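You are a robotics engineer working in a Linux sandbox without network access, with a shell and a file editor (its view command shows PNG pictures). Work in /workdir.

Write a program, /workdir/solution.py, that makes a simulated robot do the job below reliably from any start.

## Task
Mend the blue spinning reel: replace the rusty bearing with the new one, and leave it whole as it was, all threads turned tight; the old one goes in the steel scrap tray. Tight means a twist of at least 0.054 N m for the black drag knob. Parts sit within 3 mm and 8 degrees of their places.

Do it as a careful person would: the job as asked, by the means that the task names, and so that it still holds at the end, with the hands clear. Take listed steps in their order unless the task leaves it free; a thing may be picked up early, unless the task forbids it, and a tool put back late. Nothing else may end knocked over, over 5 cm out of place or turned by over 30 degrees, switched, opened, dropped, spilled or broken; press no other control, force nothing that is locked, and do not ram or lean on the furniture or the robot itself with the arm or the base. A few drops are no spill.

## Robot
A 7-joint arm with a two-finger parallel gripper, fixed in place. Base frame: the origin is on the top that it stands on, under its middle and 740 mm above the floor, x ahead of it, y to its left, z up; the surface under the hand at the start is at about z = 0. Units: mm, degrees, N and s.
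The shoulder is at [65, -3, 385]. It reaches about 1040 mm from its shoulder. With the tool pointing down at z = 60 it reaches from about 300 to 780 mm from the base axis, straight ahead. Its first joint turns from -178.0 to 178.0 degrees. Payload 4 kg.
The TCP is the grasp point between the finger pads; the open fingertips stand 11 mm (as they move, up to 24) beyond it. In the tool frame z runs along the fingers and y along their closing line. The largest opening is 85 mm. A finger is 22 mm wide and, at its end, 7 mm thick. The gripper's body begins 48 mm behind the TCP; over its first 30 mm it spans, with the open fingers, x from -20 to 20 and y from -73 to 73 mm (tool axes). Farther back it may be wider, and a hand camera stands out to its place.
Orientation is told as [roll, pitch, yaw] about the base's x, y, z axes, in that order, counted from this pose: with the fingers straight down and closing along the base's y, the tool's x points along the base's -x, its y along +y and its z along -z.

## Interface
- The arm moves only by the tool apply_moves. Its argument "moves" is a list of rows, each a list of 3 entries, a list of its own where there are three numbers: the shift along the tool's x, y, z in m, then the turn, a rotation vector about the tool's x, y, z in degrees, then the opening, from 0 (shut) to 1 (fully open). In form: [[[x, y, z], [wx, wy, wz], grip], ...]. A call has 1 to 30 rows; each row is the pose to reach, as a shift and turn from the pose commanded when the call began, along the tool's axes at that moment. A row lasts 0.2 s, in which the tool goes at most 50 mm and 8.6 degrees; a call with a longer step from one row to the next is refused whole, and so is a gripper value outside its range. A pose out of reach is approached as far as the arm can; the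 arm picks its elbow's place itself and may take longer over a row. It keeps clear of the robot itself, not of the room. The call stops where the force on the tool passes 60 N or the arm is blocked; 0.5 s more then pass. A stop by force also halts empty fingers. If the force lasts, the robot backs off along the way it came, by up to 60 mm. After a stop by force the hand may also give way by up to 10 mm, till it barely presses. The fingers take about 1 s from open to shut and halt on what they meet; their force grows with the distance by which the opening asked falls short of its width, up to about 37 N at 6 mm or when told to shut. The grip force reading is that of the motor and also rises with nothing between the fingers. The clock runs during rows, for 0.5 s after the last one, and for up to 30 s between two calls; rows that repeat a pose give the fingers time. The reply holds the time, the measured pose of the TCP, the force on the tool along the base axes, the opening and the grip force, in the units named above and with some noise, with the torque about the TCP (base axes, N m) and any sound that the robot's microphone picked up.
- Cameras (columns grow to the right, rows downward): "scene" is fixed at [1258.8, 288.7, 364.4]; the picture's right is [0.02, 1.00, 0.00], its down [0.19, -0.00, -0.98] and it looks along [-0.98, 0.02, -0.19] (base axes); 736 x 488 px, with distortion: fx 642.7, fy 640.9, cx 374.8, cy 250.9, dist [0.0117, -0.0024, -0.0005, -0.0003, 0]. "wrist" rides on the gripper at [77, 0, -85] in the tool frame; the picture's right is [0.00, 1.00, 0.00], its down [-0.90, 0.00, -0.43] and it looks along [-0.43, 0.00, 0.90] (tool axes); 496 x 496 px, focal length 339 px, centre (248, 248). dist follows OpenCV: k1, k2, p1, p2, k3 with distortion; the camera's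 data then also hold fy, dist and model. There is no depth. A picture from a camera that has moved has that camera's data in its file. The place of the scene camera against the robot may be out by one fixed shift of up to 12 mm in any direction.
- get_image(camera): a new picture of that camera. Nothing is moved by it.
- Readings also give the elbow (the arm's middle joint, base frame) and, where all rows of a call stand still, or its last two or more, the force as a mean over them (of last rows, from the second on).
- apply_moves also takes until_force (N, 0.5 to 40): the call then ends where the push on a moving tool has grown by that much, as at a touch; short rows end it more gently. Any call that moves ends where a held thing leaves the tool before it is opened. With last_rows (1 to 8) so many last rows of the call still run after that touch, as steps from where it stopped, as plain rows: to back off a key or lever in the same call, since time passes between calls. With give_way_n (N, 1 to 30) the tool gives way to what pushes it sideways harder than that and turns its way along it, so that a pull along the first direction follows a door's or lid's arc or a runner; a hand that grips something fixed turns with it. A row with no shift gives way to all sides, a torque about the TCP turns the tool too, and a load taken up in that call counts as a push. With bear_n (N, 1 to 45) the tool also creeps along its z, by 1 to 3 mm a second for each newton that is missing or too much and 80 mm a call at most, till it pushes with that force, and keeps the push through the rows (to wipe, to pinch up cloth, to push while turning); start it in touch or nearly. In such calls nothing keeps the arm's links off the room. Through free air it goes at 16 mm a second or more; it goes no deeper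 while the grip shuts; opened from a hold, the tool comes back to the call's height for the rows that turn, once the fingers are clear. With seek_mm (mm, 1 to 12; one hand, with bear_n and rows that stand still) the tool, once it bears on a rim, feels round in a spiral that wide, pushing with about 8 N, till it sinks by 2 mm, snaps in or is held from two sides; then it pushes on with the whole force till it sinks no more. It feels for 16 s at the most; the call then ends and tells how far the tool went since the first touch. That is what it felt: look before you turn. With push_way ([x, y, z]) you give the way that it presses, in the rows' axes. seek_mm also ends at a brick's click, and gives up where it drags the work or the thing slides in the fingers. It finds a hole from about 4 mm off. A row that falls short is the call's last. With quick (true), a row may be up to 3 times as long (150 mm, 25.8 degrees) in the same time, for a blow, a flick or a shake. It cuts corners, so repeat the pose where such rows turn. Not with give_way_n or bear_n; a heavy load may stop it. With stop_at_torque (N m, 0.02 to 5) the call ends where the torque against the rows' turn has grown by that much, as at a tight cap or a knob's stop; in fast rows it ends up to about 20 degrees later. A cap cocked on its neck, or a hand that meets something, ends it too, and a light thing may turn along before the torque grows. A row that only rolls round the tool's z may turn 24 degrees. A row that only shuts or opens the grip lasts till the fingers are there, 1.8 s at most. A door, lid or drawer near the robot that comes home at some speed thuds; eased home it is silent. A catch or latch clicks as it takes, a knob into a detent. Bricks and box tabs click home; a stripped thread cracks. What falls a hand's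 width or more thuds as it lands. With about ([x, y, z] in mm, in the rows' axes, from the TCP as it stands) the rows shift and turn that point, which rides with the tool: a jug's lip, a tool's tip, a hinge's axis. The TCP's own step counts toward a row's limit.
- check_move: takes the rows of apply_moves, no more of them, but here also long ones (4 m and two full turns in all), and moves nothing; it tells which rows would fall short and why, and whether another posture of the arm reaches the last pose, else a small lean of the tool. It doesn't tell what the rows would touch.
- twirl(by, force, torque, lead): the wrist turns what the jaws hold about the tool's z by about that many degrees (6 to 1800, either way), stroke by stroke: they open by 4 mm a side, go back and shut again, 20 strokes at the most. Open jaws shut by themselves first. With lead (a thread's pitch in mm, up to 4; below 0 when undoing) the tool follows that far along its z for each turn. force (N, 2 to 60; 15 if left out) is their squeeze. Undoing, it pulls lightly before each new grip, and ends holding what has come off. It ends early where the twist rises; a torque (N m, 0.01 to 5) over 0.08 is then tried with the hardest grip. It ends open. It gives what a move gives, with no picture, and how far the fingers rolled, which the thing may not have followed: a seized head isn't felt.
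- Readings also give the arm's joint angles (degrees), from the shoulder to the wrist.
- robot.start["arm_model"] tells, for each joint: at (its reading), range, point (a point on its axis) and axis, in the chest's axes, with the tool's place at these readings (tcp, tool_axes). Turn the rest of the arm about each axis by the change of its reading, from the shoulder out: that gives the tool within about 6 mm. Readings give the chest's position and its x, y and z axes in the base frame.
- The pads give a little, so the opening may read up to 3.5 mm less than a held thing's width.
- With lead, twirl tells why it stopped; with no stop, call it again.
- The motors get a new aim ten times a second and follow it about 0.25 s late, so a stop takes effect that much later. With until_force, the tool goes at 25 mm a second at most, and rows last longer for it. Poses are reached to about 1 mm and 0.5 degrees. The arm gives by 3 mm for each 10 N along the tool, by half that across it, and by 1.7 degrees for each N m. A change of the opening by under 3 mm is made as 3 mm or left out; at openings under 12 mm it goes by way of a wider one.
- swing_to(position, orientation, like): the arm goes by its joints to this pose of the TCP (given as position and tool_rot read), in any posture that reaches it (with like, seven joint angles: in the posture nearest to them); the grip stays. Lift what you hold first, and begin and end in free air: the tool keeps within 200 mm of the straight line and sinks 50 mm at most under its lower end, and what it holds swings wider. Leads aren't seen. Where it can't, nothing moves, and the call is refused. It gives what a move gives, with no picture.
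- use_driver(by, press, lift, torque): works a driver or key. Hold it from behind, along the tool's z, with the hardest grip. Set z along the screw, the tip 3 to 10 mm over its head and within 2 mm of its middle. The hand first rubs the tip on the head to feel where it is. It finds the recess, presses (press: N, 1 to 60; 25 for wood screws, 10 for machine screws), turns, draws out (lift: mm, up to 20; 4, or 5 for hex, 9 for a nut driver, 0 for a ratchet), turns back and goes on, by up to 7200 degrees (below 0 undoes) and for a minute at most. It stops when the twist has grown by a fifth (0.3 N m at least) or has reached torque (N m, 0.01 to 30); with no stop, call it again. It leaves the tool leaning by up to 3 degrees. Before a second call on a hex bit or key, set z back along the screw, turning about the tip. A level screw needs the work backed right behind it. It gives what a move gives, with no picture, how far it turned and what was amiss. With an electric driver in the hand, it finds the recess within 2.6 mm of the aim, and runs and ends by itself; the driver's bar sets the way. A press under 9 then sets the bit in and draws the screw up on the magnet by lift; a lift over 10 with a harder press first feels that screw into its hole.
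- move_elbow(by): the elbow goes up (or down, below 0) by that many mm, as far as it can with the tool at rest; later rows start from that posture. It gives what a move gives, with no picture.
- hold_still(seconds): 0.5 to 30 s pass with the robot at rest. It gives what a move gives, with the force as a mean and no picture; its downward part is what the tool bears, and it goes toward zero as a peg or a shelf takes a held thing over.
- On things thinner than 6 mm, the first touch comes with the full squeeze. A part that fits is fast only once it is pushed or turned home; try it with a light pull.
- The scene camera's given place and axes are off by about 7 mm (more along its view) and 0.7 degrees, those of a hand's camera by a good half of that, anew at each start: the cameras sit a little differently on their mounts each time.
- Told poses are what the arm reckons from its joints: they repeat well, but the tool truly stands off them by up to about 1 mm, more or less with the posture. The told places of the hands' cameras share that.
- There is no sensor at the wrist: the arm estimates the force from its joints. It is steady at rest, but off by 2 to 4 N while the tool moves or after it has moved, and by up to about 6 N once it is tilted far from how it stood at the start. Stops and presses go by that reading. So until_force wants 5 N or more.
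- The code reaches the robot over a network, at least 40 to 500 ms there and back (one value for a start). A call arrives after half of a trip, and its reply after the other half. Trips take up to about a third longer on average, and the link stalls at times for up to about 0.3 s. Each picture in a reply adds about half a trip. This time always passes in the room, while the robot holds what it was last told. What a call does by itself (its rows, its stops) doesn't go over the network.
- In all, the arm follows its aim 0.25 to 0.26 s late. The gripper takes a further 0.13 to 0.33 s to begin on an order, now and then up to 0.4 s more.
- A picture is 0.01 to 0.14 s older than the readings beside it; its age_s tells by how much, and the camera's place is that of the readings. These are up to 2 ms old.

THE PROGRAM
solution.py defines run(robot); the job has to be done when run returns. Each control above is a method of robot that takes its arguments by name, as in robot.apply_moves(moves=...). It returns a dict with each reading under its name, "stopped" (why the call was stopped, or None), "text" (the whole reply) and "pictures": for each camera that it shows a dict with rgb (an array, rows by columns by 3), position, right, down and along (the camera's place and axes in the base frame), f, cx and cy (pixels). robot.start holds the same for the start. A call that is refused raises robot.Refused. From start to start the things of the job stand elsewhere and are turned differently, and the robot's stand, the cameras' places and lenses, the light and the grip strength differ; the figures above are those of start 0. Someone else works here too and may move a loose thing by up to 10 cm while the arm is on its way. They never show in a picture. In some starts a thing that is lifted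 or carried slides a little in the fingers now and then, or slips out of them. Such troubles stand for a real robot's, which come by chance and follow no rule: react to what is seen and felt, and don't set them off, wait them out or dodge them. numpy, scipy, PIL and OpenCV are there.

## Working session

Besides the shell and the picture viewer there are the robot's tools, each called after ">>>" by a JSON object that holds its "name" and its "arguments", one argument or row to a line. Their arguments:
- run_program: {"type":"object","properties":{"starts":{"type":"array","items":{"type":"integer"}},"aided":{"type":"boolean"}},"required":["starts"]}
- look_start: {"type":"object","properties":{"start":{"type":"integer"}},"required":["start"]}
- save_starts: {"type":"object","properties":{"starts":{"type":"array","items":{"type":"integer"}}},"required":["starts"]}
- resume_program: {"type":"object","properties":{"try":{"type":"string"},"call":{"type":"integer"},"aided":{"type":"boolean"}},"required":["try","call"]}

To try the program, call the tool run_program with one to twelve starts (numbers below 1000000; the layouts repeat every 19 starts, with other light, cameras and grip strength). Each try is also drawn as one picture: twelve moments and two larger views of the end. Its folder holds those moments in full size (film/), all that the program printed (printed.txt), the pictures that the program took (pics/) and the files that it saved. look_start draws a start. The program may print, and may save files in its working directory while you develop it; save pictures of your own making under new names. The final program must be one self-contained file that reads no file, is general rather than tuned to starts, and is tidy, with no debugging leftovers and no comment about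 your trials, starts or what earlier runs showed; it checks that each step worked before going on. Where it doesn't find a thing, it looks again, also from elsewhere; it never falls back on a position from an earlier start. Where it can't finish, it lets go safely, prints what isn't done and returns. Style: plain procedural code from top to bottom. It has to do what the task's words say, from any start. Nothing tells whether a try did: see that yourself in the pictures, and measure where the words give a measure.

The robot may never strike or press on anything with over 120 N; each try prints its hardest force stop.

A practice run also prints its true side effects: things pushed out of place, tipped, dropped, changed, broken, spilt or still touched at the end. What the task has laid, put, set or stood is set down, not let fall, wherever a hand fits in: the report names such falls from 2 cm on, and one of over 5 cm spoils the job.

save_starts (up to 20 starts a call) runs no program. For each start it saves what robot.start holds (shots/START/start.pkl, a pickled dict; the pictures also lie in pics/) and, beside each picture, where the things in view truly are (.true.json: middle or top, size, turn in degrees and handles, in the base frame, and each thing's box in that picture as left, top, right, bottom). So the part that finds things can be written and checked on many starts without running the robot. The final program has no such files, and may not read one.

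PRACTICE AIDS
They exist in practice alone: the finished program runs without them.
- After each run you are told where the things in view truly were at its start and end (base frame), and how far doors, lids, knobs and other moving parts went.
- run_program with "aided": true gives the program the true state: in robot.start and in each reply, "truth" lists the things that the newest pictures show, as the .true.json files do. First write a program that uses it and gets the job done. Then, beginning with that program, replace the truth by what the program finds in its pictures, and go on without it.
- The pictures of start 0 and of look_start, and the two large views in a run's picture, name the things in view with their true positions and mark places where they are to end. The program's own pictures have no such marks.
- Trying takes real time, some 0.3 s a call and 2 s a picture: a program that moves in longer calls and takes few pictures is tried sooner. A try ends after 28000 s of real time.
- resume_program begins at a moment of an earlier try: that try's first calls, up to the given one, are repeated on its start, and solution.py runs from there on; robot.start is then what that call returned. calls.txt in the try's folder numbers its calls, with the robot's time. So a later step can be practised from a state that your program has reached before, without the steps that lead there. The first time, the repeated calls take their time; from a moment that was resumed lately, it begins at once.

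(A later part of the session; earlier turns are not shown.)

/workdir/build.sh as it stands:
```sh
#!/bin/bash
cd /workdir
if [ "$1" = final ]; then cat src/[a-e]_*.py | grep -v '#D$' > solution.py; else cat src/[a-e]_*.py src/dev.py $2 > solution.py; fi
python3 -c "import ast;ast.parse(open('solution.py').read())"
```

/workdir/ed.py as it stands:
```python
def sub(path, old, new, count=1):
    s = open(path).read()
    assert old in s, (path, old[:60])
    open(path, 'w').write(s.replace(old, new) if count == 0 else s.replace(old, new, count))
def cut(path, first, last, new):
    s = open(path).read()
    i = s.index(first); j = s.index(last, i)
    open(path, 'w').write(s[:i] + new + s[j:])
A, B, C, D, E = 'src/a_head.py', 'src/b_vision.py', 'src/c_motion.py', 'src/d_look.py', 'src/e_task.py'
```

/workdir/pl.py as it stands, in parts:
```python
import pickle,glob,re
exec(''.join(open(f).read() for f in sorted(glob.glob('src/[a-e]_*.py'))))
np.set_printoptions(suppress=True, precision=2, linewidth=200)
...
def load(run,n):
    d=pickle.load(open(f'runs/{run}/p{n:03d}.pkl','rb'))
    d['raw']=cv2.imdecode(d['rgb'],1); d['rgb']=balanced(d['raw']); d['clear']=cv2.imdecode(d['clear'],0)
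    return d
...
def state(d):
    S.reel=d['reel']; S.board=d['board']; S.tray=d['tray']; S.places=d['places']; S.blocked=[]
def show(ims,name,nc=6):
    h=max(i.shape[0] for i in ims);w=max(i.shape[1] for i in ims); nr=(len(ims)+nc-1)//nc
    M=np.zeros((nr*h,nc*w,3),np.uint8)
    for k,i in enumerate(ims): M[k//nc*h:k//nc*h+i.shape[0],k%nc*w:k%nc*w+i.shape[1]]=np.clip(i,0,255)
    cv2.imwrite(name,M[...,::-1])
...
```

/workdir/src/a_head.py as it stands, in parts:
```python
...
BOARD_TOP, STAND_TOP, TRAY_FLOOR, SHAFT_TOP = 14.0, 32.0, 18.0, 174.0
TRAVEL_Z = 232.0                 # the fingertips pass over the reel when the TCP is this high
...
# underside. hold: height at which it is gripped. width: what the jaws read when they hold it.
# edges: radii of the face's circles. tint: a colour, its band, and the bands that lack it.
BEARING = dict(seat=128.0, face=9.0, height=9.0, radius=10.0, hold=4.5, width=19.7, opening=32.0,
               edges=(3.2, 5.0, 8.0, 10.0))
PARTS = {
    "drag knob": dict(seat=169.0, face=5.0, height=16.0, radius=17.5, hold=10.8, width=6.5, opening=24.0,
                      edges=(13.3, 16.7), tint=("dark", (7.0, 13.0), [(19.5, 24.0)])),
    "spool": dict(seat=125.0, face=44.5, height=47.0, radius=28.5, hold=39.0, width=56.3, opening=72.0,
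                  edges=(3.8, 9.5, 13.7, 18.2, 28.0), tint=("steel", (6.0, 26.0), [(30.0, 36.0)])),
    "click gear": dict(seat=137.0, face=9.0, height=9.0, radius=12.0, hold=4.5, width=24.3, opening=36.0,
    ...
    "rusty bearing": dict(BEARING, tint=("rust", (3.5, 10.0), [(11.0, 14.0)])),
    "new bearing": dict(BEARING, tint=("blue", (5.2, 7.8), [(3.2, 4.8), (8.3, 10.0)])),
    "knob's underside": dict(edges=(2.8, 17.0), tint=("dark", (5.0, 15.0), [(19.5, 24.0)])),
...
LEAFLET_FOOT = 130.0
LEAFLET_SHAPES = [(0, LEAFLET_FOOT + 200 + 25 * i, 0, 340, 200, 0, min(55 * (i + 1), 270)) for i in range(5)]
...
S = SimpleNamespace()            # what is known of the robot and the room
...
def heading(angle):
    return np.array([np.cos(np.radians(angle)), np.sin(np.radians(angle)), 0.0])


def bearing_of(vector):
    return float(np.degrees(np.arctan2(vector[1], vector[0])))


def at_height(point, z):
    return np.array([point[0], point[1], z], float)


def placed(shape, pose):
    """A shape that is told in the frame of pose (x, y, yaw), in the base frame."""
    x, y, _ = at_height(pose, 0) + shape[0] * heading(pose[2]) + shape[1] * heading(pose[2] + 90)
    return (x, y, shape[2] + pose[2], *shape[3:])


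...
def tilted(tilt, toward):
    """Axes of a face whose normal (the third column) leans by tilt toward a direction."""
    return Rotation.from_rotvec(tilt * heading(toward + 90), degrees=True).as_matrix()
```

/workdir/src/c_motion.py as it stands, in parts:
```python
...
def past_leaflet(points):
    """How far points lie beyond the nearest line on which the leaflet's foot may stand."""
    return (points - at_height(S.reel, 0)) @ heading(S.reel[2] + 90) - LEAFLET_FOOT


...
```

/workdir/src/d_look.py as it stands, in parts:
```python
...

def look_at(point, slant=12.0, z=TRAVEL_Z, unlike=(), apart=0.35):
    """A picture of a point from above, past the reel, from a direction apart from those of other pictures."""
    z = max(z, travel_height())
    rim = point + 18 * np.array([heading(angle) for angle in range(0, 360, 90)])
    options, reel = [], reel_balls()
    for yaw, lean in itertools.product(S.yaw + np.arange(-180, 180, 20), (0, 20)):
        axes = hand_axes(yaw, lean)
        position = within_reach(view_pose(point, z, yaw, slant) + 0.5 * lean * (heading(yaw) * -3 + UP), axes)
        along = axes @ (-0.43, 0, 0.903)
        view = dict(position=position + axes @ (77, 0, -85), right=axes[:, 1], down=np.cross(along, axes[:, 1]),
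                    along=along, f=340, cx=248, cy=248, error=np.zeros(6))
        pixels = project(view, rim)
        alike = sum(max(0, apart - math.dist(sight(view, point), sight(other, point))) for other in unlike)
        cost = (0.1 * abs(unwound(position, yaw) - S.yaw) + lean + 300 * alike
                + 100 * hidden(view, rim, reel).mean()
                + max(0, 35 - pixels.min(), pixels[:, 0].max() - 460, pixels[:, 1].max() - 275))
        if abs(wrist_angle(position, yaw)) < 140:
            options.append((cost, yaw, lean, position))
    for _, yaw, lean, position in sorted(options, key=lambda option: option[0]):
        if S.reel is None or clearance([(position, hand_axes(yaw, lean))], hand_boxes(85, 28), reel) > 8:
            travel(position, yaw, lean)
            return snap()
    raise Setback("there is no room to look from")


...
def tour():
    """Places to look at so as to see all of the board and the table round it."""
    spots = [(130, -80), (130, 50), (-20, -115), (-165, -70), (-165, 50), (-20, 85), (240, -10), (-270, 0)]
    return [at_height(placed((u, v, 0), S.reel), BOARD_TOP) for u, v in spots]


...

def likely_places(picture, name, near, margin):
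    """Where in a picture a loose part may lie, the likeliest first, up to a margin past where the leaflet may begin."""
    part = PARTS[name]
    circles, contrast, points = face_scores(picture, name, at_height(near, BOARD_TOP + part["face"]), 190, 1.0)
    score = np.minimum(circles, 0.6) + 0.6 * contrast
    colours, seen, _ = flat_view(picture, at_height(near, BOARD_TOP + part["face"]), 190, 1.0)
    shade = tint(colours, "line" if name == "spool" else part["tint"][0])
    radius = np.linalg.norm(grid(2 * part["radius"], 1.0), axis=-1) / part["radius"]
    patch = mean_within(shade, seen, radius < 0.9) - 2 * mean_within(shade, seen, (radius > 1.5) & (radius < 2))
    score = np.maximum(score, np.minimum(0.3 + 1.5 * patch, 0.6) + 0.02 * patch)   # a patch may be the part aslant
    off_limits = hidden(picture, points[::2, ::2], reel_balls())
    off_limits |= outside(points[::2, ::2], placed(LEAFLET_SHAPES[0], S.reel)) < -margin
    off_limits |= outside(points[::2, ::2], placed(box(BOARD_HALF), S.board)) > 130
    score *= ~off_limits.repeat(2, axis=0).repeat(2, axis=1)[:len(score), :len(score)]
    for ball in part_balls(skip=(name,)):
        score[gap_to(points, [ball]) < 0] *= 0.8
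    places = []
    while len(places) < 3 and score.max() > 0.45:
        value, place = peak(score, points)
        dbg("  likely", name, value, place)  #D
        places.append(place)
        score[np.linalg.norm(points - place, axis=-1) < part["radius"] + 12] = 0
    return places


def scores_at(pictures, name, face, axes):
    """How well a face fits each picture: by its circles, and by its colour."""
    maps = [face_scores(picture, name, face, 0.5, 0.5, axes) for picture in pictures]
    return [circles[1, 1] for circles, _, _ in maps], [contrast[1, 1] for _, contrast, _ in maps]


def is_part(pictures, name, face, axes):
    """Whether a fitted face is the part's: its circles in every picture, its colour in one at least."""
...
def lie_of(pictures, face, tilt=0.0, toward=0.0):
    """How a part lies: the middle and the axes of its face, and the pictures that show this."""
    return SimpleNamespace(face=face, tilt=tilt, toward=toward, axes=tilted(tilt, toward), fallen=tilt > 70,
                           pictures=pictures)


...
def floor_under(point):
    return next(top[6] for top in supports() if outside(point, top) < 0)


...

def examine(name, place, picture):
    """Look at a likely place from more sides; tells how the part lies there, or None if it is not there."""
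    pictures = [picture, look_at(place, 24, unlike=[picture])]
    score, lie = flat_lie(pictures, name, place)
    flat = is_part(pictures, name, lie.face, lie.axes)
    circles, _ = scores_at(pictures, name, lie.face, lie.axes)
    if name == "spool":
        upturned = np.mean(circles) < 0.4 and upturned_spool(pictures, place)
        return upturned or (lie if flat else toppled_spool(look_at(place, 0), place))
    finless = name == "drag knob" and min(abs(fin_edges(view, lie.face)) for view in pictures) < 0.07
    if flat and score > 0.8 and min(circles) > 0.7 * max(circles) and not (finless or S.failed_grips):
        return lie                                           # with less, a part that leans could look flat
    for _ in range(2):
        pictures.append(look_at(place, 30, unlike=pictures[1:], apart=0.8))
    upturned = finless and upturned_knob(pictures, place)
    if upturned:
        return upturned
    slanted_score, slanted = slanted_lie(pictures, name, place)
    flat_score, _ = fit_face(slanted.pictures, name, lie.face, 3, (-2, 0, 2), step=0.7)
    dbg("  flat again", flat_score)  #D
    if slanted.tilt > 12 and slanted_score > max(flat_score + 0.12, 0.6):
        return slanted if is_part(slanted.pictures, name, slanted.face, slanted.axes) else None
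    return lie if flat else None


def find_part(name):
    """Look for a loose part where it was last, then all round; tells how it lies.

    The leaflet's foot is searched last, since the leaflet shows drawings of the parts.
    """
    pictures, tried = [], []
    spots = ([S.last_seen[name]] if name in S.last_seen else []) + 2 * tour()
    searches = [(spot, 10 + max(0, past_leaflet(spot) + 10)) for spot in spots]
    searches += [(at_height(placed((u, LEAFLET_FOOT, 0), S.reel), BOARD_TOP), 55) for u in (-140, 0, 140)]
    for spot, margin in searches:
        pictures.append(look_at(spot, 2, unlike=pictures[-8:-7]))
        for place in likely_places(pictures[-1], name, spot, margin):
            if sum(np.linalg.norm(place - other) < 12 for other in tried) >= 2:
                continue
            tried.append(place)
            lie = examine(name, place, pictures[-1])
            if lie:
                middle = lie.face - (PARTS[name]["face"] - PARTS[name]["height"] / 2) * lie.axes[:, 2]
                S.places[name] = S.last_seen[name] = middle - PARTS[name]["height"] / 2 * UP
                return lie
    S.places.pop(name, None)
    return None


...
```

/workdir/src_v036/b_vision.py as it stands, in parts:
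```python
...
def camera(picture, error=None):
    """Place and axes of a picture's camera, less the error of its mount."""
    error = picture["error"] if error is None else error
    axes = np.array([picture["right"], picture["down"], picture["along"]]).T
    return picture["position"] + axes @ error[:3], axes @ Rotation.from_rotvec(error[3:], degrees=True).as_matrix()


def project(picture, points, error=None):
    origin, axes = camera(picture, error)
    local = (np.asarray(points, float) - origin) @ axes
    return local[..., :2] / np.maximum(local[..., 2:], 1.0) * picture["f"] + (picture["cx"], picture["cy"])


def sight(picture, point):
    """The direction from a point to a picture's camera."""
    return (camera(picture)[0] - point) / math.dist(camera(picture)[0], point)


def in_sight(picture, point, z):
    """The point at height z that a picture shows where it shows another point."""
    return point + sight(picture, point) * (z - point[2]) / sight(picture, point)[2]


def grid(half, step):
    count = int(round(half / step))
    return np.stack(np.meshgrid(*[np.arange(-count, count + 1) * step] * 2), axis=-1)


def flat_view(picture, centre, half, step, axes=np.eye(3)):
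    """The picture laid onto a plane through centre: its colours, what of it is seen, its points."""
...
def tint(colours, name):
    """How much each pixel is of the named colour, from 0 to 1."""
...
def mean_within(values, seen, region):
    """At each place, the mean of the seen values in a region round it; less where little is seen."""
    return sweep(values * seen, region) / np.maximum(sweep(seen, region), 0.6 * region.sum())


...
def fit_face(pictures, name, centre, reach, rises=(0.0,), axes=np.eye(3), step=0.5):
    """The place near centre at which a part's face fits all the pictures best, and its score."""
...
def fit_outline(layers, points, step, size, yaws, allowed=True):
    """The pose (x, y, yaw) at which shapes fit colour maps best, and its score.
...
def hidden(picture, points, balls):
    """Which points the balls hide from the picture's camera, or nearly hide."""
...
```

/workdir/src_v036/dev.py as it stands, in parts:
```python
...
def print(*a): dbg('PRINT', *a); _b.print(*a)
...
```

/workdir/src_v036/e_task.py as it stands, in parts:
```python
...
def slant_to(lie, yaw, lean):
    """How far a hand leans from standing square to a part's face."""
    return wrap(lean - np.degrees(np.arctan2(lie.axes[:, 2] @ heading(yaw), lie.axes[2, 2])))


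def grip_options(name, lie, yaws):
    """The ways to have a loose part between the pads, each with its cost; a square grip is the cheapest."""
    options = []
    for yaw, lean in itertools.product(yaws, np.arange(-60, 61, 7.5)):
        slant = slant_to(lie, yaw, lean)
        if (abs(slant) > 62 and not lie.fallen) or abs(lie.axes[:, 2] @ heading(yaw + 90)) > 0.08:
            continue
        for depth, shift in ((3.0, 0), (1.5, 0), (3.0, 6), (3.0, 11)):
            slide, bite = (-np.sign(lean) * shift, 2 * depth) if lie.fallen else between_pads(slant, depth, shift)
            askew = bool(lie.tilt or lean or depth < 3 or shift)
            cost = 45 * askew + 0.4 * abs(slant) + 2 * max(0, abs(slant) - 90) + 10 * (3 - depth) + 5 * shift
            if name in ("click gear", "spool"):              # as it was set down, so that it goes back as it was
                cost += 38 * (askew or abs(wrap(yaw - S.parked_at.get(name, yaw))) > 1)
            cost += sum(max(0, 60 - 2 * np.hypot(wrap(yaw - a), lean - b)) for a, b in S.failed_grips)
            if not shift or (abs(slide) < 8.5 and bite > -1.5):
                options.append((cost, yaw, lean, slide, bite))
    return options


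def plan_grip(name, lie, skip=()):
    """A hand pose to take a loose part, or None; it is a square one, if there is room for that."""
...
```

View /workdir/m.png

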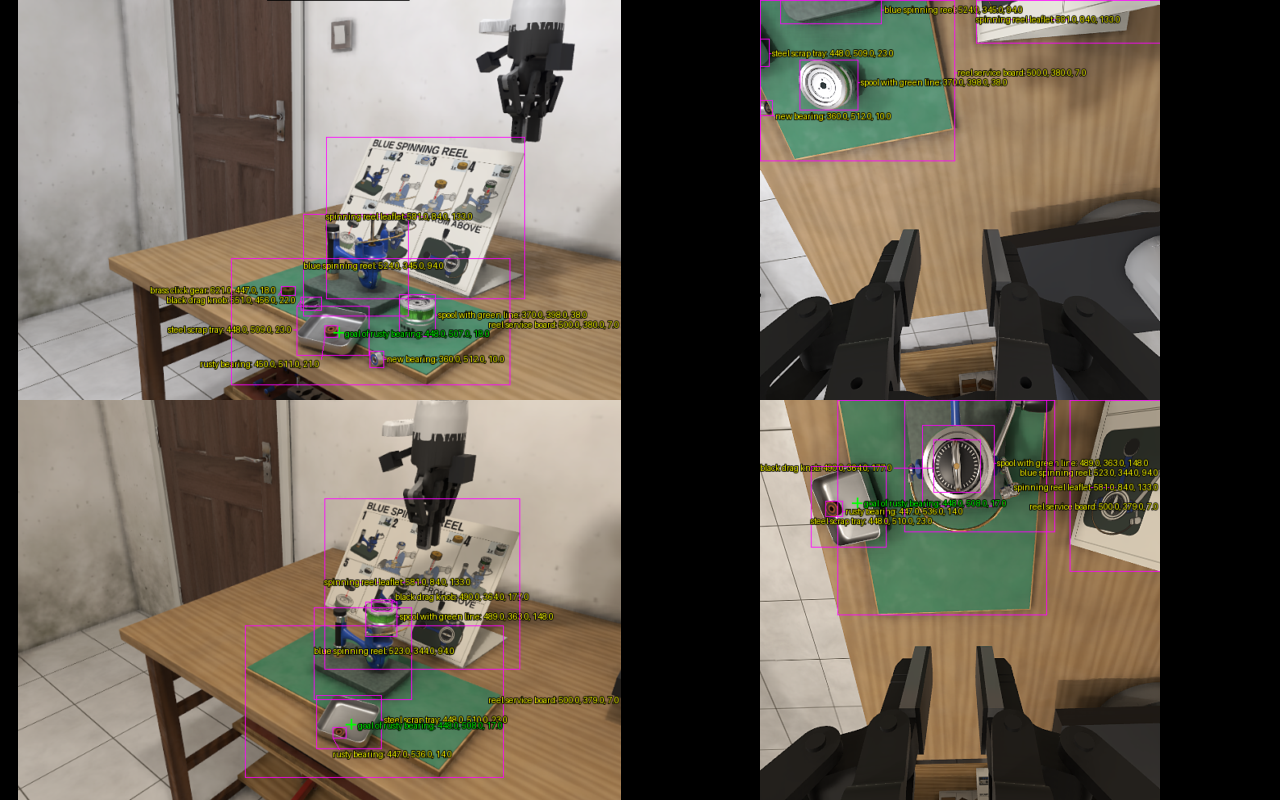

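```bash
cd /workdir && python3 - <<'EOF'
exec(open('pl.py').read())
ims=[]
P=np.array([360,512,10.])
for n in range(30,69):
    d=load('044_start189',n); u=project(d,P)
    if 20<u[0]<476 and 20<u[1]<440 and d['clear'][int(u[1]),int(u[0])]:
        im=cv2.getRectSubPix(d['rgb'].astype(np.float32),(60,60),tuple(map(float,u))); im=cv2.resize(im,(200,200),interpolation=cv2.INTER_CUBIC)
        im=np.clip(im,0,255).astype(np.uint8).copy(); s=sight(d,P)
        cv2.putText(im,'%d %.1f %.1f'%(n,s[0],s[1]),(3,16),0,0.55,(255,0,0),2); ims.append(im)
show(ims[:18],'m.png',6); print(len(ims))
EOF
sed -n 1,175p src/b_vision.py
```

```text
15
# ---------------------------------------------------------------- pictures

def camera(picture, error=None):
    """Place and axes of a picture's camera, less the error of its mount."""
    error = picture["error"] if error is None else error
    axes = np.array([picture["right"], picture["down"], picture["along"]]).T
    return picture["position"] + axes @ error[:3], axes @ Rotation.from_rotvec(error[3:], degrees=True).as_matrix()


def project(picture, points, error=None):
    origin, axes = camera(picture, error)
    local = (np.asarray(points, float) - origin) @ axes
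    return local[..., :2] / np.maximum(local[..., 2:], 1.0) * picture["f"] + (picture["cx"], picture["cy"])


def sight(picture, point):
    """The direction from a point to a picture's camera."""
    return (camera(picture)[0] - point) / math.dist(camera(picture)[0], point)


def in_sight(picture, point, z):
    """The point at height z that a picture shows where it shows another point."""
    return point + sight(picture, point) * (z - point[2]) / sight(picture, point)[2]


def grid(half, step):
    count = int(round(half / step))
    return np.stack(np.meshgrid(*[np.arange(-count, count + 1) * step] * 2), axis=-1)


def flat_view(picture, centre, half, step, axes=np.eye(3)):
    """The picture laid onto a plane through centre: its colours, what of it is seen, its points."""
    points = centre + grid(half, step) @ axes[:, :2].T
    pixels = project(picture, points).astype(np.float32)
    colours = cv2.remap(picture["rgb"], pixels, None, cv2.INTER_LINEAR, cv2.BORDER_REPLICATE)
    seen = cv2.remap(picture["clear"], pixels, None, cv2.INTER_NEAREST) > 0
    return colours, seen, points


def tint(colours, name):
    """How much each pixel is of the named colour, from 0 to 1."""
    def ramp(value, low, high):
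        return np.clip((value - low) / (high - low), 0, 1).astype(np.float32)

    red, green, blue = np.moveaxis(colours, -1, 0)
    total = red + green + blue + 30
    if name == "mat":
        return ramp(np.minimum(green - red, 2 * (green - blue)) / total, 0.05, 0.10)
    if name == "line":
        return ramp((green - np.maximum(red, 1.6 * blue)) / total, 0.05, 0.15)
    if name == "blue":
        return ramp((blue - np.maximum(red, green)) / total, 0.02, 0.14)
    if name == "rust":
        return ramp((red - green) / total, 0.09, 0.18)
    if name == "brass":                                      # it glares white when it mirrors the light
        return np.maximum(ramp((np.minimum(red, green) - blue) / total, 0.10, 0.20), ramp(green, 225, 245))
    if name == "steel":
        return ramp(np.ptp(colours, axis=-1) / total, 0.10, 0.05)
    return ramp(colours.max(axis=-1), 110, 60) * (1 - tint(colours, "mat"))


def balanced(rgb):
    """A picture's colours without the cast of the light and the camera, as the mat shows it."""
    colours = rgb.astype(np.float32)
    mat = colours[tint(cv2.GaussianBlur(colours, (0, 0), 1.5), "mat") > 0.8]
    if len(mat) < 3000:
        return colours
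    usual = np.median(mat, axis=0)
    return np.minimum(colours * (usual[1] / usual * MAT_COLOUR).astype(np.float32), 255)


def sweep(image, kernel):
    return cv2.filter2D(image.astype(np.float32), -1, kernel.astype(np.float32), borderType=cv2.BORDER_CONSTANT)


def mean_within(values, seen, region):
    """At each place, the mean of the seen values in a region round it; less where little is seen."""
    return sweep(values * seen, region) / np.maximum(sweep(seen, region), 0.6 * region.sum())


def peak(score, points):
    """The highest score and its place, refined between the grid's points."""
    row, column = np.unravel_index(np.argmax(score), score.shape)
    place = points[row, column].copy()
    if 0 < row < score.shape[0] - 1 and 0 < column < score.shape[1] - 1:
        for before, after in (((row - 1, column), (row + 1, column)), ((row, column - 1), (row, column + 1))):
            bend = 2 * score[row, column] - score[before] - score[after]
            if bend > 1e-9:
                place += (points[after] - points[before]) * (score[after] - score[before]) / (4 * bend)
    return float(score[row, column]), place


def face_scores(picture, name, centre, reach, step, axes=np.eye(3)):
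    """How well a part's face fits at each place near centre: by its circles and by its colour."""
    part = PARTS[name]
    colour, band, other_bands = part["tint"]
    size = other_bands[-1][1]
    colours, seen, points = flat_view(picture, centre, reach + size, step, axes)
    offsets = grid(size, step)
    radius = np.hypot(offsets[..., 0], offsets[..., 1])
    outward = np.exp(2j * np.arctan2(offsets[..., 1], offsets[..., 0]))

    pixel = np.linalg.norm(camera(picture)[0] - centre) / picture["f"]
    soft = cv2.GaussianBlur(np.log(colours + 25), (0, 0), max(0.6, (0.8 if name == "click gear" else 0.3) / step))
    slope = (cv2.Sobel(soft, -1, 1, 0) + 1j * cv2.Sobel(soft, -1, 0, 1)) / (8 * step)
    weak = (0.12 if name == "click gear" else 0.10) / max(pixel, 0.5)
    lines = (slope ** 2).sum(axis=-1) / ((np.abs(slope) ** 2).sum(axis=-1) + weak ** 2) * seen
    rings = [np.exp(-0.5 * ((radius - edge) / (0.6 * step + 0.2)) ** 2) for edge in part["edges"]]
    kernel = sum(ring / ring.sum() * edge for ring, edge in zip(rings, np.sqrt(part["edges"])))
    kernel /= kernel.sum()

    def within(limits):
        return np.clip(np.minimum(radius - limits[0], limits[1] - radius) / step + 0.5, 0, 1)

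    circles = 0.0
    if name == "drag knob" and pixel < 0.7:                  # the ticks of its scale run across the circles
        ticks = np.clip(1.2 - np.abs(radius - 14.9), 0, 1)
        kernel = 0.5 * kernel - ticks / ticks.sum()
    elif name == "drag knob":                                # from afar they make a band of edges that run any way
        circles = 0.5 * (mean_within(np.abs(lines), seen, within((13.5, 17.5)))
                         - mean_within(np.abs(lines), seen, within(other_bands[-1])))
    circles += sweep(lines.real, kernel * outward.real) + sweep(lines.imag, kernel * outward.imag)

    shade = tint(colours, colour)
    inside = mean_within(shade, seen, within(band))
    contrast = inside - mean_within(shade, seen, sum(within(other) for other in other_bands))
    inner = (slice(len(radius) // 2, -(len(radius) // 2)),) * 2
    return circles[inner], contrast[inner], points[inner]


def fit_face(pictures, name, centre, reach, rises=(0.0,), axes=np.eye(3), step=0.5):
    """The place near centre at which a part's face fits all the pictures best, and its score."""
    best = (-np.inf, centre)
    for rise in rises:
        maps = [face_scores(picture, name, centre + rise * axes[:, 2], reach, step, axes) for picture in pictures]
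        score = np.mean([circles + 0.5 * contrast for circles, contrast, _ in maps], axis=0)
        best = max(best, peak(score, maps[0][2]), key=lambda found: found[0])
    return best


def fit_distance(pictures, name, near, reach, rises, step=0.5):
    """As fit_face, but tries places that lie higher or lower along the first picture's line of sight."""
    fits = [fit_face(pictures, name, in_sight(pictures[0], near, near[2] + rise), reach, step=step) for rise in rises]
    return max(fits, key=lambda found: found[0])


def fin_edges(picture, face):
    """The run of the edges in the middle of the knob, as a complex number: their strength, and twice their angle."""
    colours, _, _ = flat_view(picture, face + 7 * UP, 12, 0.3)
    soft = cv2.GaussianBlur(np.log(colours.mean(axis=-1) + 25), (0, 0), 1.5)
    slope = cv2.Sobel(soft, -1, 1, 0) + 1j * cv2.Sobel(soft, -1, 0, 1)
    return (slope[np.linalg.norm(grid(12, 0.3), axis=-1) < 8.5] ** 2).mean()


def fin_direction(picture, face):
    return float(np.degrees(np.angle(fin_edges(picture, face))) / 2 + 90)


def spool_spin(picture, face):
    """How the spool is turned, to within a third of a turn, from the three holes round its bore."""
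    colours, _, _ = flat_view(picture, face, 9, 0.25)
    holes = cv2.morphologyEx(np.log(colours.mean(axis=-1) + 25), cv2.MORPH_BLACKHAT, np.ones((11, 11)))
    offsets = grid(9, 0.25) @ (1, 1j)
    ring = np.abs(np.abs(offsets) - 6.3) < 1.0
    return float(np.degrees(np.angle((holes * offsets ** 3)[ring].sum())) / 3)


def fit_outline(layers, points, step, size, yaws, allowed=True):
    """The pose (x, y, yaw) at which shapes fit colour maps best, and its score.

    Each layer is (map, seen, weight, shape, hole): the map's mean within shape, less hole.
    """
    offsets = grid(size, step)
    best = (-np.inf, None)
    for yaw in yaws:
```

View /workdir/m.png

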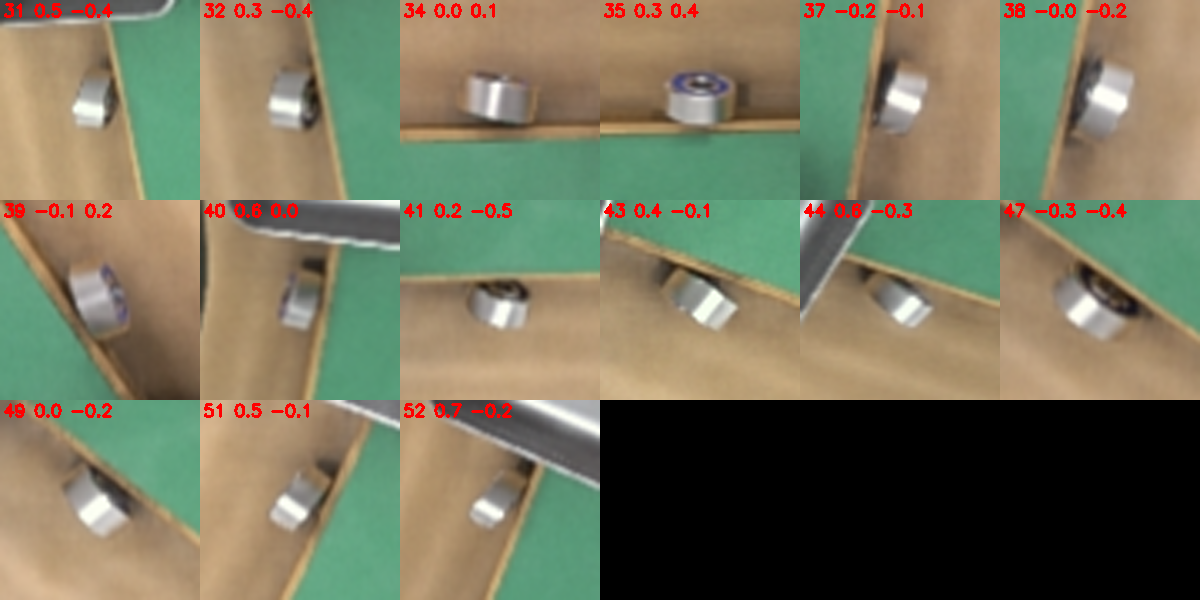

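```bash
cd /workdir && python3 - <<'EOF'
exec(open('ed.py').read())
sub(A, '''# edges: radii of the face's circles. tint: a colour, its band, and the bands that lack it.
''', '''# edges: radii of the face's circles. tint: a colour, its band, and the bands that lack it.
# side: the colour of its round side, where that is another.
''')
sub(A, '''edges=(3.8, 9.5, 13.7, 18.2, 28.0), tint=("steel", (6.0, 26.0), [(30.0, 36.0)])),''',
 '''edges=(3.8, 9.5, 13.7, 18.2, 28.0), tint=("steel", (6.0, 26.0), [(30.0, 36.0)]), side="line"),''')
sub(A, '''[(3.2, 4.8), (8.3, 10.0)])),''', '''[(3.2, 4.8), (8.3, 10.0)]), side="steel"),''')
sub(D, '''    shade = tint(colours, "line" if name == "spool" else part["tint"][0])
''', '''    shade = side_tint(colours, name)
''')
sub(D, '''def likely_places(''', '''def side_tint(colours, name):
    """How much each pixel is of the colour of a part that does not lie flat."""
    shade = tint(colours, PARTS[name].get("side", PARTS[name]["tint"][0]))
    return np.maximum(shade, tint(colours, "blue")) if name == "new bearing" else shade


def likely_places(''')
sub(D, '''def look_at(point, slant=12.0, z=TRAVEL_Z, unlike=(), apart=0.35):
    """A picture of a point from above, past the reel, from a direction apart from those of other pictures."""
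''', '''def look_at(point, slant=12.0, z=TRAVEL_Z, unlike=(), apart=0.35, side=(0, 0, 0)):
    """A picture of a point from above, past the reel, from a side or from a direction unlike other pictures'."""
''')
sub(D, '''                + 100 * hidden(view, rim, reel).mean()
''', '''                + 100 * hidden(view, rim, reel).mean() - 200 * sight(view, point) @ side
''')
sub(D, '''def examine(''', '''def standing_part(name, near):
    """How a small part lies if it stands on its rim, from its outline and a look at a face; else None."""
    part, picture = PARTS[name], look_at(near, 0)
    colours, seen, points = flat_view(picture, at_height(near, floor_under(near) + 1.7 * part["radius"]), 30, 0.7)
    shade, rim = side_tint(colours, name), (0, 0, 0, part["height"] / 2, part["radius"] - 1, 0)
    score, pose = fit_outline([(shade, seen, 1, rim, None), (shade, seen, -1, (*rim[:5], 5), rim)],
                              points, 0.7, 18, range(0, 180, 5))
    dbg("  standing", name, score, pose)  #D
    middle = at_height(pose, floor_under(pose) + part["radius"])
    for toward in (pose[2], pose[2] + 180) if score > 0.4 else ():
        picture, axes = look_at(middle, 30, side=heading(toward)), tilted(90, toward)
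        _, face = fit_face([picture], name, middle + part["height"] / 2 * heading(toward), 5, axes=axes)
        if sight(picture, face) @ axes[:, 2] > 0.25 and is_part([picture], name, face, axes):
            return lie_of([picture], in_sight(picture, face, middle[2]), 90.0, toward)
    return None


def examine(''')
sub(D, '''        return slanted if is_part(slanted.pictures, name, slanted.face, slanted.axes) else None
    return lie if flat else None
''', '''        lie, flat = slanted, is_part(slanted.pictures, name, slanted.face, slanted.axes)
    return lie if flat else None if name == "drag knob" else standing_part(name, place)
''')
EOF
sed -n 175,186p src/b_vision.py
cat > t45.py <<'EOF'
exec(open('pl.py').read())
import time
def dbg(*a): print('   ',*a)
ps={n:load('044_start189',n) for n in range(34,53)}
state(ps[34]); S.links=np.array([420.787, 314.483, 309.601]); S.shoulder=np.array([60.1,0,384.7]); S.yaw=200; S.held=None; S.failed_grips=[]; S.parked_at={}
for n in (34,38,43,49,51):
    print(n); likely_places(ps[n],'new bearing',np.array([400,480,14.]),10)
for top,sides in ((34,(41,35)),(38,(47,39)),(49,(41,35)),(37,(35,35))):
    q=[ps[top]]
    def look_at(p,slant,side=None): return ps[top] if side is None else max([ps[s] for s in sides],key=lambda v:sight(v,p)@side)
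    lie=standing_part('new bearing',in_sight(ps[top],np.array([360,512,15.]),23))
    print(top, lie and (lie.face,lie.toward))
    if lie:
        t=time.time(); g=plan_grip('new bearing',lie); print('   ',g,round(time.time()-t,1))
EOF
python3 t45.py
```

```text
    for yaw in yaws:
        score = 0
        for values, seen, weight, shape, hole in layers:
            region = np.clip(0.5 - outside(offsets, placed(shape, (0, 0, yaw))) / step, 0, 1)
            if hole:
                region *= np.clip(0.5 + outside(offsets, placed(hole, (0, 0, yaw))) / step, 0, 1)
            score = score + weight * mean_within(values, seen, region)
        value, place = peak(np.where(allowed, score, -1.0), points)
        if value > best[0]:
            best = (value, np.array([place[0], place[1], yaw]))
    return best

34
      likely new bearing 0.6111655942698302 [359.73 511.97  23.  ]
      likely new bearing 0.6040745631735123 [550.5  584.93  23.  ]
      likely new bearing 0.5002056860070587 [495.97 487.28  23.  ]
38
      likely new bearing 0.614970216882148 [359.34 509.54  23.  ]
      likely new bearing 0.5465888447022114 [497.15 492.32  23.  ]
      likely new bearing 0.528548293003667 [406.97 533.03  23.  ]
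43
      likely new bearing 0.6129502463529402 [364.95 510.55  23.  ]
      likely new bearing 0.6069987488044492 [522.15 415.03  23.  ]
      likely new bearing 0.49013320889010215 [413.51 474.99  23.  ]
49
      likely new bearing 0.6144268403713247 [359.97 509.33  23.  ]
      likely new bearing 0.5219471112645546 [407.07 533.09  23.  ]
      likely new bearing 0.513103309667769 [496.73 495.53  23.  ]
51
      likely new bearing 0.611996634601582 [365.09 510.83  23.  ]
      likely new bearing 0.4866923788649524 [532.82 575.88  23.  ]
      likely new bearing 0.48179554966308796 [411.75 474.76  23.  ]
      standing new bearing 0.7121507034021328 [358.49 512.78  80.  ]
      is_part new bearing [360.79 516.95   9.47] [0.17 0.98 0.  ] [0.38] [0.22]
      is_part new bearing [359.07 508.11   8.8 ] [-0.17 -0.98  0.  ] [0.38] [0.]
34 None
      standing new bearing 0.7189269133188775 [359.57 511.16  95.  ]
      is_part new bearing [355.22 506.26  12.93] [ 0.09 -1.   -0.  ] [0.26] [0.]
38 None
      standing new bearing 0.7378288290572326 [360.03 511.38  90.  ]
      is_part new bearing [359.25 515.88   5.32] [0. 1. 0.] [0.3] [0.15]
      is_part new bearing [358.96 506.88  10.9 ] [-0. -1.  0.] [0.31] [0.]
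49 None
      standing new bearing 0.7760420913149397 [358.93 511.45  90.  ]
      is_part new bearing [359.26 515.95   5.72] [0. 1. 0.] [0.3] [0.15]
37 None
```

```bash
cd /workdir && python3 - <<'EOF'
exec(open('ed.py').read())
sub(A, '''# side: the colour of its round side, where that is another.
''', '')
sub(A, ''', side="line")''', ')')
sub(A, ''', side="steel")''', ')')
cut(D, 'def side_tint(', 'def likely_places(', '')
cut(D, '''    shade = side_tint(colours, name)
    radius''', '''    score = np.maximum(score, np.minimum(0.3''', '''    radius = np.linalg.norm(grid(2 * part["radius"], 1.0), axis=-1) / part["radius"]

    def patch_of(colour):
        shade = tint(colours, colour)
        return mean_within(shade, seen, radius < 0.9) - 2 * mean_within(shade, seen, (radius > 1.5) & (radius < 2))

    patch = patch_of("line" if name == "spool" else part["tint"][0])
    if name == "new bearing":                                # its rim is plain steel, like much else
        patch = np.maximum(patch, patch_of("steel") - 0.3)
''')
sub(D, '''    shade, rim = side_tint(colours, name), (0, 0, 0, part["height"] / 2, part["radius"] - 1, 0)
''', '''    shade = tint(colours, "steel" if name == "new bearing" else part["tint"][0])
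    rim = (0, 0, 0, part["height"] / 2, part["radius"] - 1, 0)
''')
sub(D, '''        if sight(picture, face) @ axes[:, 2] > 0.25 and is_part([picture], name, face, axes):
''', '''        circles, _ = scores_at([picture], name, face, axes)
        dbg("  standing face", face, toward, sight(picture, face) @ axes[:, 2], circles[0])  #D
        if sight(picture, face) @ axes[:, 2] > 0.25 and circles[0] > 0.22:
''')
EOF
python3 t45.py
cat > t46.py <<'EOF'
exec(open('pl.py').read())
import sys, os
from multiprocessing import Pool
src=''.join(open(f).read() for f in sorted(glob.glob('src/[a-e]_*.py')))
old=src[src.index('def likely_places('):src.index('def scores_at(')].replace('def likely_places','def old_places').replace('- 0.3)','- 30)')
exec(old)
def job(a):
    d=load(*a)
    if d['reel'] is None or d['tray'] is None or d['held']: return None
    state(d); o,ax=camera(d); near=o+ax[:,2]*(14-o[2])/ax[2,2]-60*heading(bearing_of(ax[:,2]))
    x,y=likely_places(d,'new bearing',near,10),old_places(d,'new bearing',near,10)
    return a,[p.round() for p in x if all(np.linalg.norm(p-q)>5 for q in y)]
jobs=[(os.path.basename(r),n) for r in glob.glob('runs/044_*') if '189' not in r for n in range(9,40,2) if os.path.exists(f'{r}/p{n:03d}.pkl')]
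r=[x for x in Pool(4).map(job,jobs) if x]
print(len(r),'pictures; extra candidates:',[x for x in r if x[1]])
EOF
OMP_NUM_THREADS=1 timeout 500 python3 t46.py
```

```text
34
      likely new bearing 0.6051655942698302 [359.73 511.97  23.  ]
      likely new bearing 0.48000001907348633 [448.5 512.5  23. ]
38
      likely new bearing 0.608970216882148 [359.34 509.54  23.  ]
      likely new bearing 0.48000001907348633 [449.5 512.5  23. ]
43
      likely new bearing 0.6069502463529401 [364.95 510.55  23.  ]
      likely new bearing 0.48000001907348633 [450.02 510.5   23.  ]
49
      likely new bearing 0.6084268403713247 [359.97 509.33  23.  ]
      likely new bearing 0.48000001907348633 [449.5 512.5  23. ]
51
      likely new bearing 0.605996634601582 [365.09 510.83  23.  ]
      likely new bearing 0.5451050643406482 [576.25 312.79  23.  ]
      likely new bearing 0.48152504263351215 [524.42 316.12  23.  ]
      standing new bearing 0.7121507034021328 [358.49 512.78  80.  ]
      standing face [360.79 516.95   9.47] 80.0 0.40446186911392457 0.38254112
34 (array([360.95, 517.16,  10.  ]), np.float64(80.0))
    None 0.0
      standing new bearing 0.7189269133188775 [359.57 511.16  95.  ]
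      standing face [357.26 515.47  14.85] 95.0 0.2230314711396257 0.04725347
      standing face [355.22 506.26  12.93] 275.0 0.36826403165655014 0.25526375
38 (array([356.19, 507.59,  10.  ]), np.float64(275.0))
    namespace(offset=array([-0.09,  1.03, 19.33]), yaw=np.float64(275.0), lean=np.float64(15.0), slide=np.float64(-6.0), bite=6.0, room=np.float64(2.5606221296715717), cost=np.float64(152.39377870328428), hold=4.5, width=19.7, opening=32.0, square=False) 0.0
      standing new bearing 0.7378288290572326 [360.03 511.38  90.  ]
      standing face [359.25 515.88   5.32] 90.0 0.3607915279220869 0.29965258
49 (array([360.69, 517.77,  10.  ]), np.float64(90.0))
    namespace(offset=array([ 0.  ,  3.55, 19.03]), yaw=np.float64(270.0), lean=np.float64(7.5), slide=np.float64(-6.0), bite=6.0, room=np.float64(4.995027020931351), cost=np.float64(151.8497297906865), hold=4.5, width=19.7, opening=32.0, square=False) 0.0
      standing new bearing 0.7760420913149397 [358.93 511.45  90.  ]
      standing face [359.26 515.95   5.72] 90.0 0.36098791930195956 0.299438
37 (array([360.58, 517.68,  10.  ]), np.float64(90.0))
    namespace(offset=array([ 0.  ,  3.55, 19.03]), yaw=np.float64(270.0), lean=np.float64(7.5), slide=np.float64(-6.0), bite=6.0, room=np.float64(5.006772128465451), cost=np.float64(151.7864557430691), hold=4.5, width=19.7, opening=32.0, square=False) 0.0
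115 pictures; extra candidates: [(('044_start134', 21), [array([305., 450.,  23.])]), (('044_start134', 27), [array([584., 310.,  23.]), array([450., 316.,  23.])]), (('044_start134', 29), [array([532., 466.,  23.])]), (('044_start134', 33), [array([311., 406.,  23.])]), (('044_start134', 35), [array([482., 313.,  23.]), array([451., 317.,  23.])]), (('044_start143', 29), [array([219., 577.,  23.]), array([385., 577.,  23.])]), (('044_start225', 13), [array([495., 563.,  23.]), array([354., 563.,  23.])]), (('044_start225', 17), [array([307., 452.,  23.])]), (('044_start225', 19), [array([311., 464.,  23.]), array([300., 440.,  23.])]), (('044_start225', 25), [array([492., 586.,  23.])]), (('044_start225', 27), [array([313., 467.,  23.]), array([301., 440.,  23.])]), (('044_start225', 33), [array([512., 413.,  23.]), array([359., 404.,  23.])]), (('044_start225', 35), [array([464., 314.,  23.]), array([311., 444.,  23.])]), (('044_start170', 13), [array([449., 335.,  23.])]), (('044_start170', 21), [array([420., 477.,  23.])]), (('044_start170', 23), [array([611., 577.,  23.]), array([558., 306.,  23.])]), (('044_start170', 25), [array([564., 304.,  23.])]), (('044_start170', 29), [array([458., 549.,  23.]), array([421., 539.,  23.])]), (('044_start170', 31), [array([418., 480.,  23.])]), (('044_start170', 39), [array([419., 479.,  23.]), array([445., 480.,  23.])]), (('044_start210', 21), [array([503., 470.,  23.])]), (('044_start210', 27), [array([454., 315.,  23.]), array([586., 309.,  23.])]), (('044_start210', 33), [array([313., 404.,  23.])]), (('044_start210', 37), [array([610., 403.,  23.])]), (('044_start184', 13), [array([449., 352.,  23.])]), (('044_start184', 15), [array([463., 412.,  23.])]), (('044_start184', 27), [array([508., 312.,  23.])]), (('044_start184',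 29), [array([205., 577.,  23.])]), (('044_start184', 31), [array([373., 510.,  23.])]), (('044_start184', 33), [array([298., 601.,  23.]), array([505., 436.,  23.])]), (('044_start184', 39), [array([396., 366.,  23.]), array([394., 407.,  23.])]), (('044_start146', 13), [array([451., 344.,  23.])]), (('044_start146', 15), [array([459., 408.,  23.])]), (('044_start146', 25), [array([540., 454.,  23.])]), (('044_start146', 27), [array([507., 314.,  23.])]), (('044_start146', 31), [array([375., 508.,  23.])]), (('044_start146', 33), [array([287., 597.,  23.])]), (('044_start146', 39), [array([337., 565.,  23.])]), (('044_start206', 13), [array([489., 561.,  23.])]), (('044_start206', 19), [array([312., 465.,  23.])]), (('044_start206', 27), [array([314., 469.,  23.])]), (('044_start206', 33), [array([356., 408.,  23.])]), (('044_start206', 35), [array([434., 478.,  23.])]), (('044_start133', 21), [array([536., 459.,  23.])]), (('044_start133', 33), [array([457., 312.,  23.])]), (('044_start1004', 13), [array([490., 563.,  23.]), array([363., 563.,  23.])]), (('044_start1004', 17), [array([309., 455.,  23.])]), (('044_start1004', 19), [array([311., 462.,  23.])]), (('044_start1004', 21), [array([457., 310.,  23.])]), (('044_start1004', 27), [array([312., 467.,  23.]), array([301., 441.,  23.])]), (('044_start1004', 31), [array([433., 467.,  23.])]), (('044_start1004', 33), [array([326., 492.,  23.]), array([512., 415.,  23.])]), (('044_start1004', 35), [array([462., 315.,  23.]), array([487., 310.,  23.])]), (('044_start125', 19), [array([591., 147.,  23.])]), (('044_start125', 25), [array([728.,  54.,  23.])]), (('044_start125', 39), [array([605., 158.,  23.]), array([506.,  63.,  23.])])]
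```

```bash
cd /workdir && python3 - <<'EOF'
exec(open('ed.py').read())
sub(D, '''def likely_places(picture, name, near, margin):
    """Where in a picture a loose part may lie, the likeliest first, up to a margin past where the leaflet may begin."""
''', '''def likely_places(picture, name, near, thorough):
    """Where in a picture a loose part may lie, the likeliest first."""
''')
sub(D, '''    if name == "new bearing":                                # its rim is plain steel, like much else
        patch = np.maximum(patch, patch_of("steel") - 0.3)
''', '''    if thorough and name == "new bearing":                   # its rim is plain steel, like much else
        patch = np.maximum(patch, patch_of("steel") - 0.3)
''')
sub(D, "placed(LEAFLET_SHAPES[0], S.reel)) < -margin", "placed(LEAFLET_SHAPES[0], S.reel)) < -max(10, past_leaflet(near) + 20)")
cut(D, '''    pictures, tried = [], []
    spots =''', '''            if sum(np.linalg.norm(place - other) < 12''', '''    pictures, tried = [], []
    foot = [at_height(placed((u, LEAFLET_FOOT + 35, 0), S.reel), BOARD_TOP) for u in (-140, 0, 140)]
    searches = [(S.last_seen[name], True)] if name in S.last_seen else []
    searches += [(spot, False) for spot in 2 * tour()] + [(spot, True) for spot in tour() + foot]
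    for spot, thorough in searches:
        pictures.append(look_at(spot, 2, unlike=pictures[-8:-7]))
        for place in likely_places(pictures[-1], name, spot, thorough):
''')
sub(E, '''        slant = slant_to(lie, yaw, lean)
        if (abs(slant) > 62 and not lie.fallen) or abs(lie.axes[:, 2] @ heading(yaw + 90)) > 0.08:
            continue
''', '''        slant, twist = slant_to(lie, yaw, lean), abs(lie.axes[:, 2] @ heading(yaw + 90))
        if (abs(slant) > 62 and not lie.fallen) or twist > (0.2 if lie.fallen and name != "spool" else 0.08):
            continue
''')
sub(E, '''            if name in ("click gear", "spool"):              # as''', '''            cost += 200 * max(0, twist - 0.08)
            if name in ("click gear", "spool"):              # as''')
EOF
sed -i 's/np.array(\[400,480,14.\]),10)/np.array([400,480,14.]),True)/' t45.py; python3 t45.py | grep -v "likely\|standing" | cut -c1-220
grep -n -B6 -A3 "slipped out" runs/044_start189/log.txt | cut -c1-190; grep -n "^1[5-9][0-9] " runs/044_start189/calls.txt | cut -d: -f2 | tr '\n' ';' | cut -c1-1300
```

```text
34
38
43
49
51
34 (array([360.95, 517.16,  10.  ]), np.float64(80.0))
    namespace(offset=array([ 0.31,  3.53, 19.03]), yaw=np.float64(265.0), lean=np.float64(7.5), slide=np.float64(-6.0), bite=6.0, room=np.float64(5.024659952500139), cost=np.float64(152.9818286445313), hold=4.5, width=19
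38 (array([356.19, 507.59,  10.  ]), np.float64(275.0))
    namespace(offset=array([ 0.  ,  3.55, 19.03]), yaw=np.float64(630.0), lean=np.float64(7.5), slide=np.float64(-6.0), bite=6.0, room=np.float64(5.535532919027558), cost=np.float64(131.16008271147655), hold=4.5, width=1
49 (array([360.69, 517.77,  10.  ]), np.float64(90.0))
    namespace(offset=array([ 0.  ,  3.55, 19.03]), yaw=np.float64(270.0), lean=np.float64(7.5), slide=np.float64(-6.0), bite=6.0, room=np.float64(4.995027020931351), cost=np.float64(151.8497297906865), hold=4.5, width=19
37 (array([360.58, 517.68,  10.  ]), np.float64(90.0))
    namespace(offset=array([ 0.  ,  3.55, 19.03]), yaw=np.float64(270.0), lean=np.float64(7.5), slide=np.float64(-6.0), bite=6.0, room=np.float64(5.006772128465451), cost=np.float64(151.7864557430691), hold=4.5, width=19
226-   . apply 4 {'until_force': 7.0} 285.10 (461) [363.9, 535.1, 25.8] [-0.4, -0.2, 180.0] F [-3.9, 1.3, 3.0] Tz 0.13 w 30.70 j [62, 4, -57]
227-   . apply 1  286.50 (463) [363.8, 535.0, 25.6] [-0.4, -0.2, 180.0] F [-4.0, 1.3, 3.1] Tz 0.13 w 19.70 j [62, 4, -57]
228-   . apply 4  287.80 (464) [363.7, 534.7, 51.4] [-0.4, -0.2, 180.0] F [-3.3, 0.3, 1.4] Tz -0.10 w 19.70 j [62, 4, -57]
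229-   . apply 1  288.60 (465) [365.1, 533.7, 50.5] [0.0, 0.2, 180.0] F [-3.4, -0.5, 2.0] Tz 0.02 w 19.70 j [62, 4, -57]
230-   . apply 8  289.90 (467) [365.7, 534.5, 157.2] [-0.2, 0.3, 179.9] F [-1.7, 0.1, 2.2] Tz -0.05 w 0.00 j [62, 4, -58]
231-     >> stopped in row 5: the held thing left the tool; the commanded pose is now the measured one
232:PRINT the new bearing slipped out of the fingers; trying again
233-   . apply 1  291.50 (468) [366.0, 534.4, 156.9] [0.0, 0.2, 179.9] F [-2.2, -0.8, 1.9] Tz -0.04 w 30.00 j [62, 4, -58]
234-   . apply 3  292.70 (468) [365.5, 534.1, 231.8] [0.0, 0.2, 179.9] F [-3.1, 0.3, 1.3] Tz -0.06 w 30.00 j [62, 5, -58]
235-   . apply 7  294.80 (470) [498.6, 365.0, 241.9] [0.0, 0.1, 180.0] F [-2.2, 1.1, 2.7] Tz -0.01 w 30.00 j [42, 4, -38]
150 263.3 s apply_moves;151 264.0 s apply_moves;152 264.1 s get_image;153 265.6 s apply_moves;154 266.4 s apply_moves;155 266.5 s get_image;156 267.9 s apply_moves;157 268.7 s apply_moves;158 268.7 s get_image;159 270.5 s apply_moves;160 270.6 s get_image;161 272.2 s apply_moves;162 273.0 s apply_moves;163 273.1 s get_image;164 274.6 s apply_moves;165 274.7 s get_image;166 278.0 s apply_moves;167 278.8 s apply_moves;168 280.7 s apply_moves;169 280.8 s get_image;170 283.6 s apply_moves;171 283.7 s get_image;172 285.1 s apply_moves;173 286.5 s apply_moves;174 287.8 s apply_moves;175 288.6 s apply_moves;176 289.9 s apply_moves;177 291.5 s apply_moves;178 292.7 s apply_moves;179 294.8 s apply_moves;180 294.9 s get_image;181 296.1 s apply_moves;182 296.1 s get_image;183 299.6 s apply_moves;184 299.6 s get_image;185 301.3 s apply_moves;186 301.3 s get_image;187 302.9 s apply_moves;188 303.0 s get_image;189 307.6 s apply_moves;190 307.6 s get_image;191 314.3 s apply_moves;192 315.3 s apply_moves;193 315.3 s get_image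;194 318.7 s apply_moves;195 318.7 s get_image;196 320.7 s apply_moves;197 320.8 s get_image;198 325.4 s apply_moves;199 325.6 s get_image;
```

```bash
cd /workdir && python3 mkres.py 044_start189 33 5 'S.last_seen["new bearing"] = np.array([365.7, 534.5, 14.]); S.places.pop("new bearing", None); S.parked_at = {"click gear": 270., "spool": 120.}' && ./build.sh dev res.py && tail -12 res.py | cut -c1-250
```

```text
    _run2(R())
_attempt = attempt; _K = [0]
def attempt(step, *parts):
    _K[0] += 1
    if _K[0] == 1:
        S.links = np.array([420.794, 314.484, 309.5])
        S.shoulder = np.array([59.9, 0.1, 384.7])
        S.reel, S.board, S.tray, S.camera_error = np.array([490.82, 365.285, 179.0]), np.array([500.644, 377.782, 0.0]), np.array([448.961, 508.717, 10.0]), np.array([3.84, 0.56, -1.021, -0.176, 0.263, -0.057])
        S.places = {'drag knob': np.array([550.644, 457.782, 14.0]), 'spool': np.array([370.644, 397.782, 14.0]), 'click gear': np.array([620.644, 447.782, 14.0]), 'rusty bearing': np.array([449.534, 512.654, 18.0])}
        S.last_seen = dict(S.places); S.stack = []; S.grip = min(1.0, S.reply["width"] / 85); S.first_turns = {'drag knob': S.reel[2], 'spool': S.reel[2] + 20}
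        S.last_seen["new bearing"] = np.array([365.7, 534.5, 14.]); S.places.pop("new bearing", None); S.parked_at = {"click gear": 270., "spool": 120.}
    if _K[0] > 5: _attempt(step, *parts)
```

>>> {"name": "resume_program", "arguments": {
  "try": "044_start189",
  "call": 183
}}

```text
start 189: the program ran to its end; ended at 725 s after 254 calls; force stops 0; side effects: none; picture: runs/045_start189/film.png
truly, at the start (base frame, mm): new bearing middle [364.0, 534.0, 4.0], turned -161.0 degrees; spool with green line middle [490.0, 365.0, 148.0], turned 180.0 degrees; black drag knob middle [490.0, 365.0, 177.0], turned 180.0 degrees; scrap top [448.0, 506.0, 18.0], turned -168.0 degrees; blue spinning reel middle [524.0, 345.0, 94.0], turned 180.0 degrees; reel service board middle [500.0, 380.0, 7.0], turned 180.0 degrees; spinning reel leaflet middle [581.0, 84.0, 133.0], turned 173.0 degrees; steel scrap tray middle [448.0, 508.0, 24.0], turned -168.0 degrees
truly, at the end (base frame, mm): spool with green line middle [489.0, 365.0, 148.0], turned 178.0 degrees; black drag knob middle [490.0, 365.0, 177.0], turned 0.0 degrees; rusty bearing middle [449.0, 513.0, 20.0], turned -166.0 degrees; scrap top [448.0, 509.0, 17.0], turned -168.0 degrees; blue spinning reel middle [524.0, 345.0, 94.0], turned -180.0 degrees; reel service board middle [500.0, 380.0, 7.0], turned 180.0 degrees; steel scrap tray middle [448.0, 510.0, 23.0], turned -168.0 degrees; spinning reel leaflet middle [581.0, 84.0, 133.0], turned 173.0 degrees
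the fingers met something beside the new bearing; trying again
the new bearing slipped out of the fingers; trying again
The drag knob is tight: 0.34 N m.
The reel is mended.
```

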